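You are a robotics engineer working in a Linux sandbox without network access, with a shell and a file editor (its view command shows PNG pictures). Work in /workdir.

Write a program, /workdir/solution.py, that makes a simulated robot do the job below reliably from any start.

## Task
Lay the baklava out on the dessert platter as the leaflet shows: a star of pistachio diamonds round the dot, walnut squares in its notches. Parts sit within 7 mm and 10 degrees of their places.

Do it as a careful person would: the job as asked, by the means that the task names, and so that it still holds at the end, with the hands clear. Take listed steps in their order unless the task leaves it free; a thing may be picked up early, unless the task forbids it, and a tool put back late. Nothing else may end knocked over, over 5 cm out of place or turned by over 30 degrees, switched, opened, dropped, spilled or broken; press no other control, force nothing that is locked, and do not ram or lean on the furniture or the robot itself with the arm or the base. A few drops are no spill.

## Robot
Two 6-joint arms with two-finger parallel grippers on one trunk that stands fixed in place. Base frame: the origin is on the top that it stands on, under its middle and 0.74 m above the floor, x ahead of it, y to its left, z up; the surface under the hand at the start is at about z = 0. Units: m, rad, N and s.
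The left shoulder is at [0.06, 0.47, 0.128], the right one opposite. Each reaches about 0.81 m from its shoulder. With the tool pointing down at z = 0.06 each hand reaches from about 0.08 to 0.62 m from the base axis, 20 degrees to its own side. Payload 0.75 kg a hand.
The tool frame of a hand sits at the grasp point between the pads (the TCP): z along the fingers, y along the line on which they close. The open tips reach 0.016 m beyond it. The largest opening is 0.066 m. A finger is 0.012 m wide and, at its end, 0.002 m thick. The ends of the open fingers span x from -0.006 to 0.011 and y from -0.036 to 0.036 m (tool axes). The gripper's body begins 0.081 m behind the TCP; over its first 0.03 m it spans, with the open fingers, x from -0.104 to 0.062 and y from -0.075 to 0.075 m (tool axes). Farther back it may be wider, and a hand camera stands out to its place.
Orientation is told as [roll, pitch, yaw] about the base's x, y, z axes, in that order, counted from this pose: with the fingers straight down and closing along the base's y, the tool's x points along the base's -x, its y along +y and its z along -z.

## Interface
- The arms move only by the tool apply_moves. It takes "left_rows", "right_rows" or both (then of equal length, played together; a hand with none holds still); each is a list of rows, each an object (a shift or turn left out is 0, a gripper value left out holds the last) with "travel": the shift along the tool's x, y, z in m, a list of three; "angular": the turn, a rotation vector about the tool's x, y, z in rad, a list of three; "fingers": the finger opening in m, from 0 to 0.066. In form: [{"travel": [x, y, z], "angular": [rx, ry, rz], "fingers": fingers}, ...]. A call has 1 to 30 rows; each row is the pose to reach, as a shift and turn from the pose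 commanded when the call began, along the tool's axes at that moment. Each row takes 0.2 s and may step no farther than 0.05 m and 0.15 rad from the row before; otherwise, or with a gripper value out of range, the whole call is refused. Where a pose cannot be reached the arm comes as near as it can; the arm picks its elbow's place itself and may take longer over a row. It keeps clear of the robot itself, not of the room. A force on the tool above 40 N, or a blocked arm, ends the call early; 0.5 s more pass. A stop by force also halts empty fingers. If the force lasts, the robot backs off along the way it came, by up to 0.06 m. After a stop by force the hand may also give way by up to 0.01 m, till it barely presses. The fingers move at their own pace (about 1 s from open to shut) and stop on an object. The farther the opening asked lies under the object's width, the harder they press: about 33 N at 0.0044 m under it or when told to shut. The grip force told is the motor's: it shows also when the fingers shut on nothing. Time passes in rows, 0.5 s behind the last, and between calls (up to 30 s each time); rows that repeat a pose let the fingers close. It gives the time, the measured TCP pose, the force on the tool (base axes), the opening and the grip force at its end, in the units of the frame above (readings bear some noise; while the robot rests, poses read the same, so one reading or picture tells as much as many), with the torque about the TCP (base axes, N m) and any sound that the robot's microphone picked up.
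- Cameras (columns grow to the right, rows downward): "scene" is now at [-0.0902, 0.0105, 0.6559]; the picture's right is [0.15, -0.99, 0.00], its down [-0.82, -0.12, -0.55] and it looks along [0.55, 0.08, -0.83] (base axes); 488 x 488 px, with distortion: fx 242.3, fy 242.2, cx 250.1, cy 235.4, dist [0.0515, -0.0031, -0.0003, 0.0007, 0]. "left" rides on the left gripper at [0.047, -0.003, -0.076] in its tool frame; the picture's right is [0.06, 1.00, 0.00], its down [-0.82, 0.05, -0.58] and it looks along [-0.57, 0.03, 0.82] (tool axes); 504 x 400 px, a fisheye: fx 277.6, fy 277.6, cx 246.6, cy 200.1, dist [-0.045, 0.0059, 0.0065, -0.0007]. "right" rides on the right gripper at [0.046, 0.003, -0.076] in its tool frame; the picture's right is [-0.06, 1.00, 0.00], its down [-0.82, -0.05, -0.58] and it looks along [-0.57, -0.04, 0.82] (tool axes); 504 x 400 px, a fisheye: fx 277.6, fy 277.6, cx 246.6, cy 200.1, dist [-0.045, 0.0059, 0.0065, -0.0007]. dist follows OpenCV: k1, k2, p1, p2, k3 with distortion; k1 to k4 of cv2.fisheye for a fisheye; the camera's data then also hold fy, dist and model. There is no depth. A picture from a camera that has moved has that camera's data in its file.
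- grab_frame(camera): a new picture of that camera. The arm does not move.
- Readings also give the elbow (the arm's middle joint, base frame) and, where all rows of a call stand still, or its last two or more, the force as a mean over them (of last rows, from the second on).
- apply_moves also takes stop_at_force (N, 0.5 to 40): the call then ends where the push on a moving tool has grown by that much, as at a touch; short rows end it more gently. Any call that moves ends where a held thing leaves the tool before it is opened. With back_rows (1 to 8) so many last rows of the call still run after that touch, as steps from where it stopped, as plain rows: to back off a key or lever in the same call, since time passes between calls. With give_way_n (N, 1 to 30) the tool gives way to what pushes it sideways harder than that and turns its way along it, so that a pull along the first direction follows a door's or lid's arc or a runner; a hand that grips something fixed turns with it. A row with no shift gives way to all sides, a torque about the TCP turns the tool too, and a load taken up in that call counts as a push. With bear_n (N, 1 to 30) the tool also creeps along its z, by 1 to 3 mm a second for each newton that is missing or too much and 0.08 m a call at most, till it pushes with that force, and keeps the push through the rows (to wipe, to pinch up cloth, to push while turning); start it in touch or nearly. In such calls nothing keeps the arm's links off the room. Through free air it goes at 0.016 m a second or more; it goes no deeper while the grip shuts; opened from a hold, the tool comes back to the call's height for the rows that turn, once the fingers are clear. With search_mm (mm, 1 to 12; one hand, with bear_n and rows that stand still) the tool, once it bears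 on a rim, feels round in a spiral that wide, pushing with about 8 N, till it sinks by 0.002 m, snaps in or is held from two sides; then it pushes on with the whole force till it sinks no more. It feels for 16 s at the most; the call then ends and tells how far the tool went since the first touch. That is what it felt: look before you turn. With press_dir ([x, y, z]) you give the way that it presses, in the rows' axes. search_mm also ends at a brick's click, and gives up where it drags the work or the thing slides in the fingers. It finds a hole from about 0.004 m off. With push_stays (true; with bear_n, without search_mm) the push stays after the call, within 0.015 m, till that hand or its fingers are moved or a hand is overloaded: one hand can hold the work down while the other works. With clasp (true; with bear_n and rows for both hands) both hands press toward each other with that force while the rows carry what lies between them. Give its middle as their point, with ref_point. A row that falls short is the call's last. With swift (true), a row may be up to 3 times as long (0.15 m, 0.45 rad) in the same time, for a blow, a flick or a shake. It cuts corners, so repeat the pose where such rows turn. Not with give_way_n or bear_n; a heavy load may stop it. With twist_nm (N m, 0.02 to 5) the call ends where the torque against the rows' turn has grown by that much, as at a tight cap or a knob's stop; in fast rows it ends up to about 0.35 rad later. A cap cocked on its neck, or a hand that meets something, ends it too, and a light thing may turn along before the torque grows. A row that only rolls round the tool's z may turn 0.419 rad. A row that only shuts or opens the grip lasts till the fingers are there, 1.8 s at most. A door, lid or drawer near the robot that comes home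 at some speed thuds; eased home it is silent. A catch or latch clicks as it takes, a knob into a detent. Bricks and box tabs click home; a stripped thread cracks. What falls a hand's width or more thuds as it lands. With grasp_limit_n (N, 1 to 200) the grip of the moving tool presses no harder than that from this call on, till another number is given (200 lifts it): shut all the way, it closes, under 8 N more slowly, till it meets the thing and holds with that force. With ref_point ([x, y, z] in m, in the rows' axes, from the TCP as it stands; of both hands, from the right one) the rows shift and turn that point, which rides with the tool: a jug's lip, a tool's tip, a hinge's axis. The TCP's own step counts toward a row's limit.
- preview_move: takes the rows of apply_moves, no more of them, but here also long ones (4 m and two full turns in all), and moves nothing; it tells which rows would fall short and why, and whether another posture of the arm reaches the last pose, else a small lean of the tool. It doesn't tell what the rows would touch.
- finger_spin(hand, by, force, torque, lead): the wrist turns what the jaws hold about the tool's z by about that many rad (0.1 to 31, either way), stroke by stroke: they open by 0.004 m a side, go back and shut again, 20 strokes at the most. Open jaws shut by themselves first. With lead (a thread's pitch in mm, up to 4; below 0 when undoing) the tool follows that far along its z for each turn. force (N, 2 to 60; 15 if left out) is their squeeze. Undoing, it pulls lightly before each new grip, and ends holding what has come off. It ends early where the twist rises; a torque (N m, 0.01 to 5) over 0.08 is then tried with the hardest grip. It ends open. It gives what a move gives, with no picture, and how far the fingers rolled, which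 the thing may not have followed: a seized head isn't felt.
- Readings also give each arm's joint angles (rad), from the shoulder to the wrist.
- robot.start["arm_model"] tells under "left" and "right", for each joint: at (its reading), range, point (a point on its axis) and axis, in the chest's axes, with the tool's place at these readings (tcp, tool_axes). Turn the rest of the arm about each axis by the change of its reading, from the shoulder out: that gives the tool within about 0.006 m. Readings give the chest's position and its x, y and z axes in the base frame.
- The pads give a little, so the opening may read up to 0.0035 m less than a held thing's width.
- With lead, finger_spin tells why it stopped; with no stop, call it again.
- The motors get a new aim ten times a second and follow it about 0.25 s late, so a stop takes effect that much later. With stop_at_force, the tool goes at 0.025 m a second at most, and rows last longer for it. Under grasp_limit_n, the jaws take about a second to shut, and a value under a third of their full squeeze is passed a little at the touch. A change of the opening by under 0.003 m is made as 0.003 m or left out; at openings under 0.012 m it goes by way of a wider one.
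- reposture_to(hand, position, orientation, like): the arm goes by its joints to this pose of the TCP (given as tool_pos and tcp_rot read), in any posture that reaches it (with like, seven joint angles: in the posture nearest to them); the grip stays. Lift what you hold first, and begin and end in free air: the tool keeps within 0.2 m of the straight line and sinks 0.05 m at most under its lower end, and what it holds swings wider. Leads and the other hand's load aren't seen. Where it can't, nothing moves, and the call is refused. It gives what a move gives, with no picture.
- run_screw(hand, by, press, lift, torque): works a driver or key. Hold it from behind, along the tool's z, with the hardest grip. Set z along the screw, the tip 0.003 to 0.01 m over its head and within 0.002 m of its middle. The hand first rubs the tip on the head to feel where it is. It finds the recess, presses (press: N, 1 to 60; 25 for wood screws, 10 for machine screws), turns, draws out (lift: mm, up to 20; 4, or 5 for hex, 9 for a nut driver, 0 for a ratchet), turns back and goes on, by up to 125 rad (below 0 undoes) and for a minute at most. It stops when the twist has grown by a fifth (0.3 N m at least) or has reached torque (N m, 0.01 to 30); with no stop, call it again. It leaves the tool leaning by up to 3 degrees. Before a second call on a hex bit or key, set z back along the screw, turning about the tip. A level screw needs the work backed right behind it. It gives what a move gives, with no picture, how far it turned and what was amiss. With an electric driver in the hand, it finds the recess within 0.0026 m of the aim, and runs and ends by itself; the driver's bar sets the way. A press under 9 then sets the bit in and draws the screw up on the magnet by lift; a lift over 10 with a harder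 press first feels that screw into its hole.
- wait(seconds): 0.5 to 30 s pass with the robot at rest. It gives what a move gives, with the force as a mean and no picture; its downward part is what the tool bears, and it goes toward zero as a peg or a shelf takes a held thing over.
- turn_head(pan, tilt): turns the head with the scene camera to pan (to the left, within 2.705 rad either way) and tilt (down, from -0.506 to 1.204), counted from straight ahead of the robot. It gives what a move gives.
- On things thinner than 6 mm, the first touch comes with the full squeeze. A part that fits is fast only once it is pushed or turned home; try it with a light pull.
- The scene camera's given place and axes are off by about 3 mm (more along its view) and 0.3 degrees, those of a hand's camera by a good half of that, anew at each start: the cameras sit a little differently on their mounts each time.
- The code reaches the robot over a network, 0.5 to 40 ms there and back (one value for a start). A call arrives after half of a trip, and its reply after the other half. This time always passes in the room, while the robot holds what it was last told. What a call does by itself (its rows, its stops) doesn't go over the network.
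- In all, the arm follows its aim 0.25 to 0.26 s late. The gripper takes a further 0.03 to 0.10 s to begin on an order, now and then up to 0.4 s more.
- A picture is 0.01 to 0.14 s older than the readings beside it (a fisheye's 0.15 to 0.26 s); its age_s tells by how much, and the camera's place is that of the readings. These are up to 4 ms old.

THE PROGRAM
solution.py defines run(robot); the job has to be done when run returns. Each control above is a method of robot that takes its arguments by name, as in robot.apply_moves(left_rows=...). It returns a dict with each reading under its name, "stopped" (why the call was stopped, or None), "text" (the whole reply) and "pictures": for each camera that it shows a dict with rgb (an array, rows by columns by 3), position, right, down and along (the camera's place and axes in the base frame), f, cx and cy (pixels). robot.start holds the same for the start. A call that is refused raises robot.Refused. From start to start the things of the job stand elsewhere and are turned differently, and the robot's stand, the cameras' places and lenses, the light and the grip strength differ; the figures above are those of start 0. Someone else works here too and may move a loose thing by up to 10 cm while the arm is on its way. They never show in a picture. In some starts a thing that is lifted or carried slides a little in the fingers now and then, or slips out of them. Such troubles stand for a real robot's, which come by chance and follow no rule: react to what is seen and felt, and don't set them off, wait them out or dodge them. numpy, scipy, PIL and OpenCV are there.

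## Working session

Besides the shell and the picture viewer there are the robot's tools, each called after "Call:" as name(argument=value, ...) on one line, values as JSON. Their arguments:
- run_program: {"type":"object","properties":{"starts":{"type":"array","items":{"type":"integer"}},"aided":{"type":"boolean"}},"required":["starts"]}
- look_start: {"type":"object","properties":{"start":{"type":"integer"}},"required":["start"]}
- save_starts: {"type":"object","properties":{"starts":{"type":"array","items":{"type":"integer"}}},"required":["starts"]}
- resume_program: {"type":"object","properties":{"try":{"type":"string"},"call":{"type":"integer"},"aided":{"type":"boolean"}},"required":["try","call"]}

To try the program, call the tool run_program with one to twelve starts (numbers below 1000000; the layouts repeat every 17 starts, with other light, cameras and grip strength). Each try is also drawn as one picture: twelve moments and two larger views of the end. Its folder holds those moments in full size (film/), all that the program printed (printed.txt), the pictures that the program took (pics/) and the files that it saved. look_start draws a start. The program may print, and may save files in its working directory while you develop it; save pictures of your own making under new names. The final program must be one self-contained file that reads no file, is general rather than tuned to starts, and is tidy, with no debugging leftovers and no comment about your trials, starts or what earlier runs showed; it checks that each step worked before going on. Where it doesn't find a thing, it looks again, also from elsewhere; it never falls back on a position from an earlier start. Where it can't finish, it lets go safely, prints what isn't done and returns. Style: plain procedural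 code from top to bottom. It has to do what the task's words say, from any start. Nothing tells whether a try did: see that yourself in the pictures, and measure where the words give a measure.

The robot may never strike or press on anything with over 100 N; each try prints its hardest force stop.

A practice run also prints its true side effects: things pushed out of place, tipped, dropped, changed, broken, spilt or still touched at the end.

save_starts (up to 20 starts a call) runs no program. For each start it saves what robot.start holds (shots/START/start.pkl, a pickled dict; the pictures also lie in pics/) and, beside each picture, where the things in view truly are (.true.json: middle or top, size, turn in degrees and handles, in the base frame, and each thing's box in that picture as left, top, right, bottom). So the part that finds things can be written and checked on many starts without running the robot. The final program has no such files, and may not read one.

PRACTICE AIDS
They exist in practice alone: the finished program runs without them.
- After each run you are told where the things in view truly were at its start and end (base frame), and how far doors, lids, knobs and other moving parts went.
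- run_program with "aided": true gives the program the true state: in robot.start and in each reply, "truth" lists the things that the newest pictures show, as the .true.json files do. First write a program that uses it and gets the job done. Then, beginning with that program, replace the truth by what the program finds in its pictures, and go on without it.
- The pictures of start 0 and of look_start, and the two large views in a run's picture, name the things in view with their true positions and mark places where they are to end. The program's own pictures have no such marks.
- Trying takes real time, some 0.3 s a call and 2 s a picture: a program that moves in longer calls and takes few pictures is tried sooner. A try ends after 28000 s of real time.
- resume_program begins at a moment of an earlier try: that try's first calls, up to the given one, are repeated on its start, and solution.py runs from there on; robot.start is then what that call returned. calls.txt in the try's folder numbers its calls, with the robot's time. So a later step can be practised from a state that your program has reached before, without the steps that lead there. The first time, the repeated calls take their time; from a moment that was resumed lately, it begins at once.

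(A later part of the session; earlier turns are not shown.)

```bash
cd /workdir && ls && cat geo.py kin.py lib0.py
```

```text
Q.pkl
geo.py
kin.py
leaf.py
lib0.py
m1.py
m2.py
m3.py
m4.py
m5.py
m6.py
m7.py
m8.py
pics
ringfit.py
runs
shots
solution.py
start0
v
import numpy as np, cv2, pickle, json
from scipy.spatial.transform import Rotation as Rot
def camR(p):
    R=np.array([p['right'],p['down'],p['along']],float).T
    u,_,v=np.linalg.svd(R); return u@v
def KD(p):
    return np.array([[p['f'],0,p['cx']],[0,p.get('fy',p['f']),p['cy']],[0,0,1.]]),np.array(p['dist'],float)
def rays(p,uv):
    K,D=KD(p); uv=np.array(uv,float).reshape(-1,1,2)
    n=cv2.fisheye.undistortPoints(uv,K,D) if p['model']=='fisheye' else cv2.undistortPoints(uv,K,D)
    d=np.c_[n.reshape(-1,2),np.ones(len(n))]
    d/=np.linalg.norm(d,axis=1)[:,None]
    return d@camR(p).T
def onz(p,uv,z):
    d=rays(p,uv); o=np.array(p['position'])
    return o+d*((z-o[2])/d[:,2])[:,None]
def proj(p,X):
    X=np.array(X,float).reshape(-1,3); c=(X-np.array(p['position']))@camR(p)
    K,D=KD(p)
    if p['model']=='fisheye':
        r=np.hypot(c[:,0],c[:,1])+1e-12; th=np.arctan2(r,c[:,2])
        td=th*(1+D[0]*th**2+D[1]*th**4+D[2]*th**6+D[3]*th**8)
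        return np.c_[K[0,0]*td*c[:,0]/r+K[0,2],K[1,1]*td*c[:,1]/r+K[1,2]]
    return cv2.projectPoints(c,np.zeros(3),np.zeros(3),K,D)[0].reshape(-1,2)
def start(s): return pickle.load(open(f'/workdir/shots/{s}/start.pkl','rb'))
def truth(s): return json.load(open(f'/workdir/shots/{s}/pics/000_scene.true.json'))['things']
import numpy as np
from scipy.spatial.transform import Rotation as Rot
R0=np.diag([-1.,1,-1])
def rot(rpy): return Rot.from_euler('xyz',rpy).as_matrix()@R0
def rpy(R): return Rot.from_matrix(R@R0).as_euler('xyz')
J=[0,1,3,4,5,6]
class Arm:
    def __init__(s,start,h):
        m=start['arm_model'][h]; c=np.array(start['chest position'])
        s.at=np.array(m['at'])[J]; s.pt=np.array(m['point'])[J]+c
        s.ax=np.array(m['axis'])[J]; s.ax/=np.linalg.norm(s.ax,axis=1)[:,None]
        s.tcp=np.array(m['tcp'])+c; u,_,v=np.linalg.svd(np.array(m['tool_axes']).T); s.R=u@v
    def fk(s,q,full=False):
        R=np.eye(3); t=np.zeros(3); P=[];A=[]
        for i in range(6):
            P.append(R@s.pt[i]+t); A.append(R@s.ax[i])
            Ri=Rot.from_rotvec(s.ax[i]*(q[i]-s.at[i])).as_matrix()
            t=t+R@(s.pt[i]-Ri@s.pt[i]); R=R@Ri
        p=R@s.tcp+t
        if full: return p,R@s.R,np.array(P),np.array(A)
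        return p,R@s.R
    def ik(s,p,R,q):
        q=np.array(q,float)
        for _ in range(30):
            p1,R1,P,A=s.fk(q,True)
            e=np.r_[p-p1,Rot.from_matrix(R@R1.T).as_rotvec()]
            if np.abs(e).max()<1e-7: break
            Jm=np.r_[np.cross(A,p1-P).T,A.T]
            q+=np.linalg.solve(Jm,e)
        return q
import numpy as np, pickle, time
from scipy.spatial.transform import Rotation as Rot
R0=np.diag([-1.,1,-1])
def rot(rpy): return Rot.from_euler('xyz',rpy).as_matrix()@R0
def rpy(R): return Rot.from_matrix(R@R0).as_euler('xyz')
class Rig:
    def __init__(s,robot):
        s.r=robot; s.cmd={}; s.log=[]; s.last=robot.start
    def rec(s,kind,h,r):
        s.last=r if 'time_s' in r else s.last
        s.log.append(dict(kind=kind,hand=h,cmd={k:(v[0].copy(),v[1].copy()) for k,v in s.cmd.items()},r={k:v for k,v in r.items() if k!='text'}))
    def home(s,h,p,e):
        r=s.r.reposture_to(hand=h,position=list(p),orientation=list(e))
        s.cmd[h]=[np.array(p,float),rot(e)]; s.rec('home',h,r); print('home',h,p,e,r[h+'_tool_pos'],r[h+'_tcp_rot'],r['time_s'])
    def go(s,h,p,R=None,fingers=None,hold=1,step=0.03,**kw):
        p=np.array(p,float); p0,Rc=s.cmd[h]; R=Rc if R is None else R
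        t=Rc.T@(p-p0); w=Rot.from_matrix(Rc.T@R).as_rotvec()
        n=int(max(1,np.ceil(np.linalg.norm(t)/step),np.ceil(np.linalg.norm(w)/0.13)))
        rows=[dict(travel=(t*(i+1)/n).tolist(),angular=(w*(i+1)/n).tolist()) for i in range(n)]
        rows+=[dict(rows[-1]) for _ in range(hold)]
        if fingers is not None:
            for x in rows: x['fingers']=fingers
        r=s.r.apply_moves(**{h+'_rows':rows},**kw)
        s.cmd[h]=[p,R]; s.rec('go',h,r)
        print(h,'cmd',np.round(p,4),rpy(R).round(3),'err',((np.array(r[h+'_tool_pos'])-p)*1000).round(1),np.round(r[h+'_tcp_rot']-rpy(R),3),r[h+'_width'],r[h+'_finger_force'],r['stopped'],r['time_s'])
        return r
    def pic(s,c):
        g=s.r.grab_frame(camera=c); s.rec('pic',c,g); s.log[-1]['read']=s.last; return g
    def wait(s,t,h):
        r=s.r.wait(seconds=t); s.rec('wait',h,r); print('wait',t,((np.array(r[h+'_tool_pos'])-s.cmd[h][0])*1000).round(1)); return r
    def save(s):
        for l in s.log:
            if 'read' in l: l['read']={k:v for k,v in l['read'].items() if k not in('pictures','text')}
        pickle.dump(dict(log=s.log,start=s.r.start),open('log.pkl','wb'))
```

```bash
cd /workdir && cat ringfit.py m4.py m6.py m7.py
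```

```text
from geo import *
from scipy.optimize import least_squares
from scipy.ndimage import map_coordinates
np.set_printoptions(linewidth=200,suppress=True)
def moved(p,x):
    q=dict(p); R=Rot.from_rotvec(x[3:]).as_matrix()@camR(p)
    q['position']=np.array(p['position'])+x[:3]; q['right'],q['down'],q['along']=R.T; return q
def ringpts(p):
    im=p['rgb'].astype('f4'); r=im[...,0]; b=im[...,2]
    bg=cv2.morphologyEx(r,cv2.MORPH_CLOSE,np.ones((13,13),'u1'))
    dark=(bg-r)/(bg+1); 
    ok=(bg>120)&(b>r+3)
    return dark*(bg>120)
def fit(p,c,rr=0.115,zf=0.006,show=None):
    dk=ringpts(p); x=np.zeros(6)
    a=np.linspace(0,2*np.pi,180,endpoint=False); u=np.c_[np.cos(a),np.sin(a),0*a]
    C=np.array([c[0],c[1],zf])
    # dot
    g=np.arange(-25,25.1,0.5)/1000; X=C+np.stack(np.broadcast_arrays(g[:,None],g[None,:],0),-1)
    m=proj(p,X); v=map_coordinates(dk,m.T[::-1],order=1).reshape(len(g),-1); v=cv2.GaussianBlur(v,(0,0),3)
    i=np.argmax(v)
    if v.max()<0.3: return None
    d=m[i]; yy,xx=np.mgrid[:dk.shape[0],:dk.shape[1]]; w=dk*(np.hypot(xx-d[0],yy-d[1])<11); w=np.maximum(w-0.15,0); dot=np.array([(w*xx).sum(),(w*yy).sum()])/w.sum()
    x[:3]=C-onz(p,[dot],zf)[0]
    for win in (0.012,0.008,0.004,0.003):
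        q=moved(p,x); s=np.linspace(-win,win,61)
        X=C+u[:,None]*(rr+s)[None,:,None]; m=proj(q,X).reshape(180,61,2)
        v=map_coordinates(dk,[m[...,1],m[...,0]],order=1)
        j=v.argmax(1); ok=(v.max(1)>0.2)&(j>3)&(j<57)
        w=np.maximum(v-0.5*v.max(1)[:,None],0)*(abs(s[None]-s[j][:,None])<0.002)+1e-9
        uv=(m*w[...,None]).sum(1)/w.sum(1)[:,None]; uv=uv[ok]
        def res(x):
            q=moved(p,x); P=onz(q,uv,zf); dist=np.linalg.norm(P-q['position'],axis=1)
            return np.r_[(np.linalg.norm(P-C,axis=1)-rr)*277*(q['position'][2]/dist**2),3*(proj(q,C)[0]-dot),x[5]*1000]
        o=least_squares(res,x,loss='cauchy',f_scale=0.5 if win<0.005 else 1.5,x_scale=[.01]*3+[.05]*3); x=o.x
    return x,ok.sum(),np.median(abs(o.fun))
if __name__=='__main__':
    from kin import rot,J
    for run in ('004_start15','004_start9'):
        D=pickle.load(open(f'runs/{run}/log.pkl','rb'))
        for i,l in enumerate(D['log']):
            h=l['hand']
            if l['kind']!='pic' or h=='scene': continue
            p=l['r']['pictures'][h]; pl=[t for t in l['r']['truth'] if 'platter' in t['name']]
            if not pl or np.linalg.norm(p['position'][:2]-pl[0]['centre'][:2])>0.2: continue
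            f=fit(p,pl[0]['centre'])
            if f is None: print(i,'none'); continue
            x=f[0]; tcp=np.array(l['read'][h+'_tool_pos']); dt=x[:3]+Rot.from_rotvec(x[3:]).apply(tcp-p['position'])-(tcp-p['position'])
            print(i,h,tcp,np.round(l['read'][h+'_tcp_rot'],2),'cam',(x[:3]*1000).round(1),np.degrees(x[3:]).round(2),'tcp',(dt*1000).round(1),f[1],round(f[2],2))
from ringfit import *
from scipy.ndimage import gaussian_filter1d
D=pickle.load(open('runs/005_start9/log.pkl','rb'))
L=[l for l in D['log'] if l['kind']=='pic']
def poly(x):
    c,s=np.cos(x[2]),np.sin(x[2]); P=np.array([[x[4],0],[0,x[5]],[-x[4],0],[0,-x[5]]])
    return np.c_[P@np.array([[c,s],[-s,c]])+x[:2],np.full(4,x[3])]
def meas(q,V,win):
    im=q['rgb'].astype('f4'); sat=(im[...,0]-im[...,2])/(im[...,0]+10); out=[]
    for k in range(4):
        a,b=V[k],V[(k+1)%4]; e=(b-a)/np.linalg.norm(b-a); n=np.array([e[1],-e[0],0])
        t=np.linspace(0.12,0.88,16); s=np.arange(-win,win,0.0001)
        X=a+t[:,None,None]*(b-a)+s[None,:,None]*n; m=proj(q,X).reshape(16,-1,2)
        v=map_coordinates(sat,[m[...,1],m[...,0]],order=1); d=-gaussian_filter1d(v,3,axis=1,order=1)
        top=np.median(v[:,:5]); sc=d*(np.roll(v,8,1)>top-0.1)
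        j=sc.argmax(1); out.append(m[np.arange(16),j])
    return out
for idx,x0 in (((19,20,21,22,23),[0.267,0.037,np.radians(-73),0.033,0.036,0.015]),((37,38,39,40,41),[0.28,-0.062,np.radians(8),0.033,0.0297,0.0297])):
    Q=[]
    for i in idx:
        l=L[i]; p=l['r']['pictures'][l['hand']]; f=fit(p,[0.295,-0.01],zf=0.008)
        if f: Q.append(moved(p,f[0]))
    x=np.r_[x0,np.zeros(len(Q))]
    for win in (0.005,0.003,0.002,0.002):
        def V(x,i):
            P=poly(x); return (P-[0.295,-0.01,0])@Rot.from_rotvec([0,0,x[6+i]]).as_matrix().T+[0.295,-0.01,0]
        M=[meas(q,V(x,i),win) for i,q in enumerate(Q)]
        def res(x):
            r=[]
            for i,q in enumerate(Q):
                P=V(x,i)
                for k in range(4):
                    e=P[(k+1)%4]-P[k]; e/=np.linalg.norm(e); r.append((onz(q,M[i][k],x[3])-P[k])@[e[1],-e[0],0]*1000)
            return np.r_[np.concatenate(r),x[6:]*100]
        o=least_squares(res,x,loss='cauchy',f_scale=0.3,x_scale=0.01); x=o.x
    print('xy',(x[:2]*1000).round(1),'yaw',np.degrees(x[2]).round(1),'top z',round(x[3]*1000,2),'half diagonals',(x[4:6]*1000).round(2),'width',round(2000*x[4]*x[5]/np.hypot(x[4],x[5]),2),np.degrees(x[6:]).round(2),np.median(abs(o.fun)))
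    print(np.median(o.fun[:-len(Q)].reshape(len(Q),4,16),axis=2).round(2))
from ringfit import *
from kin import rot
from scipy.ndimage import gaussian_filter1d
S=[];Rm={'left':[],'right':[]};tm={'left':[],'right':[]}
for s in range(17):
    d=start(s)
    for h in ('left','right'):
        p=d['pictures'][h]; t=np.array(d[h+'_tool_pos']); R=rot(d[h+'_tcp_rot'])
        Rm[h].append(Rot.from_matrix(R.T@camR(p)).as_rotvec()); tm[h].append(R.T@(p['position']-t)); S.append((h,p))
for h in Rm: print(h,np.mean(Rm[h],0).round(4),(np.mean(tm[h],0)*1000).round(2),(np.std(tm[h],0)*1000).round(2))
def cam(h,p,dt):
    q=dict(p); q['right'],q['down'],q['along']=Rot.from_rotvec(np.mean(Rm[h],0)).as_matrix().T; q['position']=np.mean(tm[h],0)+dt; return q
def pts(g): # O,A,B,I
    return np.array([[g[3],0.042,-0.004],[g[0],0.033+g[5],g[2]],[g[0],0.033,g[2]],[g[1],0.033,g[2]],[g[4],0.0338,-0.004]])
SEG=[(0,1),(2,3),(3,4)]
def meas(q,g,win):
    gr=q['rgb'].astype('f4').max(2); out=[]
    for sg in (-1,1):
        P=pts(g)*[1,sg,1]
        for a,b in SEG:
            t=np.linspace(0.2,0.85,12); u=proj(q,P[a]+t[:,None]*(P[b]-P[a])); e=u[-1]-u[0]; n=np.array([-e[1],e[0]])/np.linalg.norm(e)*sg
            s=np.arange(-win,win,0.1); m=u[:,None]+s[None,:,None]*n
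            v=map_coordinates(gr,[m[...,1],m[...,0]],order=1); d=gaussian_filter1d(v,6,axis=1,order=1); j=d.argmax(1)
            ok=(d.max(1)>3)&(j>2)&(j<len(s)-3); out.append((sg,a,b,rays(q,m[np.arange(12),j])[ok]))
    return out
def resid(M,pos,g):
    r=[]
    for sg,a,b,d in M:
        P=pts(g)*[1,sg,1]-pos; n=np.cross(P[a],P[b]); r.append(d@n/np.linalg.norm(n)*277)
    return np.concatenate(r)
g=np.array([0.0085,-0.001,0.016,0.016,-0.006,0.0012]); T=np.zeros((34,3))
for win in (9,6,4,2.5,2):
    M=[meas(cam(h,p,T[i]),g,win) for i,(h,p) in enumerate(S)]
    def res(x):
        T=x[6:].reshape(-1,3); return np.concatenate([resid(M[i],np.mean(tm[S[i][0]],0)+T[i],x[:6]) for i in range(34)]+[T.ravel()*300,[(x[5]-0.0012)*1e4]])
    o=least_squares(res,np.r_[g,T.ravel()],loss='soft_l1',f_scale=0.3,x_scale=0.001,max_nfev=12); g=o.x[:6]; T=o.x[6:].reshape(-1,3)
    print((g*1000).round(2),np.median(abs(o.fun)),len(o.fun))
print(np.c_[(T*1000).round(1),[sum(len(m[3]) for m in k) for k in M]].T); print(T.std(0)*1000)
from ringfit import *
rec=[]
a=np.radians(np.arange(896)*360/896); rr=np.arange(0.128,0.148,0.001)
for run in ('004_start9','005_start9','004_start15'):
    D=pickle.load(open(f'runs/{run}/log.pkl','rb'))
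    for i,l in enumerate(D['log']):
        h=l['hand']
        if l['kind']!='pic' or h=='scene': continue
        p=l['r']['pictures'][h]; pl=[t for t in l['r']['truth'] if 'platter' in t['name']]
        if not pl or np.linalg.norm(p['position'][:2]-pl[0]['centre'][:2])>0.15 or p['along'][2]>-0.7: continue
        c=pl[0]['centre']; f=fit(p,c,zf=0.008)
        if f is None or f[1]<50: continue
        q=moved(p,f[0]); F={}
        for zi,(z0,sl) in enumerate([(0.013,0.3),(0.014,0.3),(0.015,0.3),(0.014,0.15),(0.014,0.45),(0.012,0.3)]):
            z=z0+sl*(rr-0.138)
            X=np.stack([c[0]+rr[:,None]*np.cos(a),c[1]+rr[:,None]*np.sin(a),z[:,None]+0*a],-1)
            m=proj(q,X).reshape(len(rr),-1,2).astype('f4')
            im=cv2.remap(p['rgb'].astype('f4'),m[...,0],m[...,1],cv2.INTER_LINEAR)
            v=im[...,0]; ok=im[...,2].min(0)>95; ok=cv2.erode(ok[None].astype('u1'),np.ones((1,17),'u1'))[0]>0
            v=v/(cv2.blur(v,(16,1))+1)-1
            F[zi]=np.fft.rfft(v*ok,axis=1)/ok.sum()
        rec.append((run,i,h,l['read'][h+'_tcp_rot'][2],F))
for zi in range(6): print(zi,[round(np.mean([np.linalg.norm(r[4][zi][:,k]) for r in rec]),4) for k in (24,32,56,80,88,112)])
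zi=1
T={}
for k in (56,32,24):
    A=np.array([r[4][zi][:,k] for r in rec]); u,s,v=np.linalg.svd(A,full_matrices=False); T[k]=v[0]; print(k,(s[:3]**2/(s**2).sum()).round(2))
    ph=np.angle(np.sum(A[:25]@v[0].conj())); T[k]=v[0]*np.exp(1j*ph)
    print(np.abs(T[k]).round(2)); print(np.degrees(np.angle(T[k])).round())
for r in rec[::2]:
    print(r[0],r[1],r[2],round(r[3],1),[(round(-np.degrees(np.angle(z))/k,2),round(abs(z),3)) for k in T for z in [complex(r[4][zi][:,k]@T[k].conj())]])
```

View /workdir/start0/pics/000_scene.png

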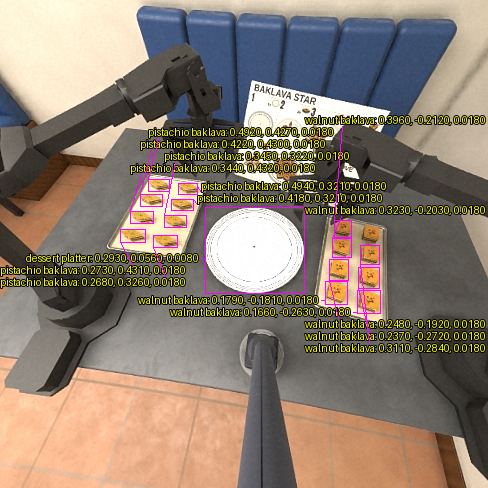

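```bash
cd /workdir && ls v runs/* | head -100; cat leaf.py; ls runs/005_start9/pics | head -80
```

```text
runs/002_start1:
pics

runs/003_start4:
calls.txt
film
film.png
log.pkl
pics
printed.txt
solution.py

runs/004_start15:
calls.txt
film
film.png
log.pkl
pics
printed.txt
solution.py

runs/004_start9:
calls.txt
film
film.png
log.pkl
pics
printed.txt
solution.py

runs/005_start9:
calls.txt
film
film.png
log.pkl
pics
printed.txt
solution.py

v:
a.png
h0.png
h1.png
h2.png
leaf1.png
leaf2.png
sc0.png
sc1.png
sc2.png
from geo import *
L=pickle.load(open('runs/003_start4/log.pkl','rb'))
o=np.array([0.5523,0.0978,0]); ex=np.array([-0.0077,-0.4324,0]); ey=np.array([0.176,-0.003,0.246])
n=np.cross(ex,ey); n/=np.linalg.norm(n); ex/=np.linalg.norm(ex); ey=np.cross(n,ex)
outs=[]
for k,dot in [(1,(766-504,191)),(2,(1260-1008,186))]:
    p=L[k]; uv=(503-dot[0],399-dot[1])
    d=rays(p,[uv])[0]; c=p['position']+d*((o-p['position'])@n)/(d@n)
    g=(np.arange(900)-450)*0.00013
    X=c+g[None,:,None]*ex-g[:,None,None]*ey
    m=proj(p,X).reshape(900,900,2).astype('f4')
    im=cv2.remap(p['rgb'][:,:,::-1],m[...,0],m[...,1],cv2.INTER_CUBIC)
    outs.append(im); cv2.imwrite(f'v/leaf{k}.png',im)
cv2.imwrite('v/a.png',outs[1])
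000_left.json
000_left.png
000_right.json
000_right.png
000_scene.json
000_scene.png
008_right.json
008_right.png
009_left.json
009_left.png
011_right.json
011_right.png
013_right.json
013_right.png
014_left.json
014_left.png
018_right.json
018_right.png
026_left.json
026_left.png
029_left.json
029_left.png
032_left.json
032_left.png
035_left.json
035_left.png
039_left.json
039_left.png
041_left.json
041_left.png
043_left.json
043_left.png
045_left.json
045_left.png
048_left.json
048_left.png
050_left.json
050_left.png
052_left.json
052_left.png
054_left.json
054_left.png
056_left.json
056_left.png
059_left.json
059_left.png
061_left.json
061_left.png
063_left.json
063_left.png
065_left.json
065_left.png
068_left.json
068_left.png
073_right.json
073_right.png
076_right.json
076_right.png
078_right.json
078_right.png
082_right.json
082_right.png
085_right.json
085_right.png
088_right.json
088_right.png
090_right.json
090_right.png
092_right.json
092_right.png
094_right.json
094_right.png
096_right.json
096_right.png
099_right.json
099_right.png
101_right.json
101_right.png
103_right.json
103_right.png
```

```bash
cd /workdir && cat runs/005_start9/solution.py | tail -70; python3 -c "
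import cv2,numpy as np,glob
fs=sorted(glob.glob('runs/005_start9/pics/*_left.png')+glob.glob('runs/005_start9/pics/*_right.png'))
sel=[fs[i] for i in (2,3,4,6,7,8,9,10,12,14,17,20,28,30,33,38)]
ims=[cv2.putText(cv2.imread(f),f[-14:],(5,20),0,0.6,(0,255,0),2) for f in sel]
cv2.imwrite('v/a.png',np.vstack([np.hstack(ims[i:i+4]) for i in range(0,16,4)]))"
```

```text
        rows+=[dict(rows[-1]) for _ in range(hold)]
        if fingers is not None:
            for x in rows: x['fingers']=fingers
        r=s.r.apply_moves(**{h+'_rows':rows},**kw)
        s.cmd[h]=[p,R]; s.rec('go',h,r)
        print(h,'cmd',np.round(p,4),rpy(R).round(3),'err',((np.array(r[h+'_tool_pos'])-p)*1000).round(1),np.round(r[h+'_tcp_rot']-rpy(R),3),r[h+'_width'],r[h+'_finger_force'],r['stopped'],r['time_s'])
        return r
    def pic(s,c):
        g=s.r.grab_frame(camera=c); s.rec('pic',c,g); s.log[-1]['read']=s.last; return g
    def wait(s,t,h):
        r=s.r.wait(seconds=t); s.rec('wait',h,r); print('wait',t,((np.array(r[h+'_tool_pos'])-s.cmd[h][0])*1000).round(1)); return r
    def save(s):
        for l in s.log:
            if 'read' in l: l['read']={k:v for k,v in l['read'].items() if k not in('pictures','text')}
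        pickle.dump(dict(log=s.log,start=s.r.start),open('log.pkl','wb'))
def run(robot):
    g=Rig(robot); T=robot.start['truth']
    pl=np.array(T[0]['centre'])
    g.home('right',[0.3,-0.35,0.2],[0,0,0]); g.home('left',[0.3,0.35,0.2],[0,0,0])
    def tr(r,name,near):
        c=[t for t in r['truth'] if name in t['name']]
        if not c: return None
        t=min(c,key=lambda t:np.linalg.norm(np.array(t['centre'][:2])-near[:2])); print('   ',t); return t
    def reach(h,p,R=None,n=2):
        p=np.array(p,float)
        r=g.go(h,p,R)
        for _ in range(n):
            r=g.go(h,g.cmd[h][0]+(p-r[h+'_tool_pos'])*0.9)
        return r
    # fingers as the other hand sees them
    g.go('left',[0.29,0.06,0.07],rot([0,0,-np.pi/2]),fingers=0.03)
    Rr=Rot.from_euler('z',np.pi/2).as_matrix()@rot([0,-0.75,0])
    g.go('right',[0.29,-0.15,0.15],Rr)
    g.go('right',[0.29,-0.01,0.07],Rr)
    g.pic('right'); g.pic('left')
    g.go('right',[0.29,0.01,0.06],Rr)
    g.pic('right')
    g.go('left',[0.29,0.06,0.07],rot([0,0,-np.pi/2]),fingers=0.0,hold=6)
    g.pic('right'); g.pic('left')
    g.go('right',[0.29,-0.04,0.07],Rr)
    g.go('left',[0.29,0.06,0.07],rot([0,0,0]))
    g.pic('right')
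    g.go('right',[0.29,-0.15,0.15],Rr)
    g.go('right',[0.3,-0.35,0.2],rot([0,0,0]))
    g.go('left',[0.29,0.06,0.15],fingers=0.066)
    for h,name,sg in (('left','pist',1),('right','wal',-1)):
        t=[t for t in T if name in t['name']][3]; c=np.array(t['centre'])
        yaw=np.radians(t['yaw']+90)+(np.radians(-67.5) if sg>0 else 0)
        reach(h,[c[0],c[1],0.07],rot([0,0,yaw]),1); tr(g.pic(h),name,c)
        off=g.cmd[h][0]-np.array([c[0],c[1],0.07])
        r=g.go(h,np.array([c[0],c[1],0.05])+off)
        r=g.go(h,g.cmd[h][0]+np.array([c[0],c[1],0.036])-r[h+'_tool_pos'])
        tr(g.pic(h),name,c)
        r=g.go(h,g.cmd[h][0],fingers=0.0,hold=0,grasp_limit_n=3); print(r['text'])
        tr(g.pic(h),name,c)
        r=g.go(h,g.cmd[h][0],hold=4); 
        r=g.go(h,g.cmd[h][0]+[0,0,0.07]); tr(g.pic(h),name,c)
        tgt=np.array([pl[0]-0.02,pl[1]+0.045*sg,0.07])
        g.go(h,tgt+[0,0,0.04],rot([0,0,-0.9*sg])); r=g.go(h,tgt); tr(g.pic(h),name,tgt)
        r=g.go(h,g.cmd[h][0]+[0,0,0.046-r[h+'_tool_pos'][2]]); tr(g.pic(h),name,tgt)
        for i in range(5):
            r=g.go(h,g.cmd[h][0]+[0,0,-0.002],hold=2); print(r[h+'_mean force']); tr(g.pic(h),name,tgt)
        r=g.go(h,g.cmd[h][0],fingers=r[h+'_width']+0.004,hold=0);  tr(g.pic(h),name,tgt)
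        r=g.go(h,g.cmd[h][0]+[0,0,0.04]);  tr(g.pic(h),name,tgt)
        r=g.go(h,g.cmd[h][0],fingers=0.066,hold=0); g.pic(h)
        for d,y in (([0,0,0.05],-0.9),([0.04,0,0.0],-0.9),([0,-0.04*sg,0],-0.3),([-0.04,0.04*sg,-0.04],-1.5)):
            g.go(h,g.cmd[h][0]+d,rot([0,0,y*sg])); g.pic(h)
        g.go(h,[0.3,0.35*sg,0.2],rot([0,0,0]))
    g.pic('scene')
    g.save()
```

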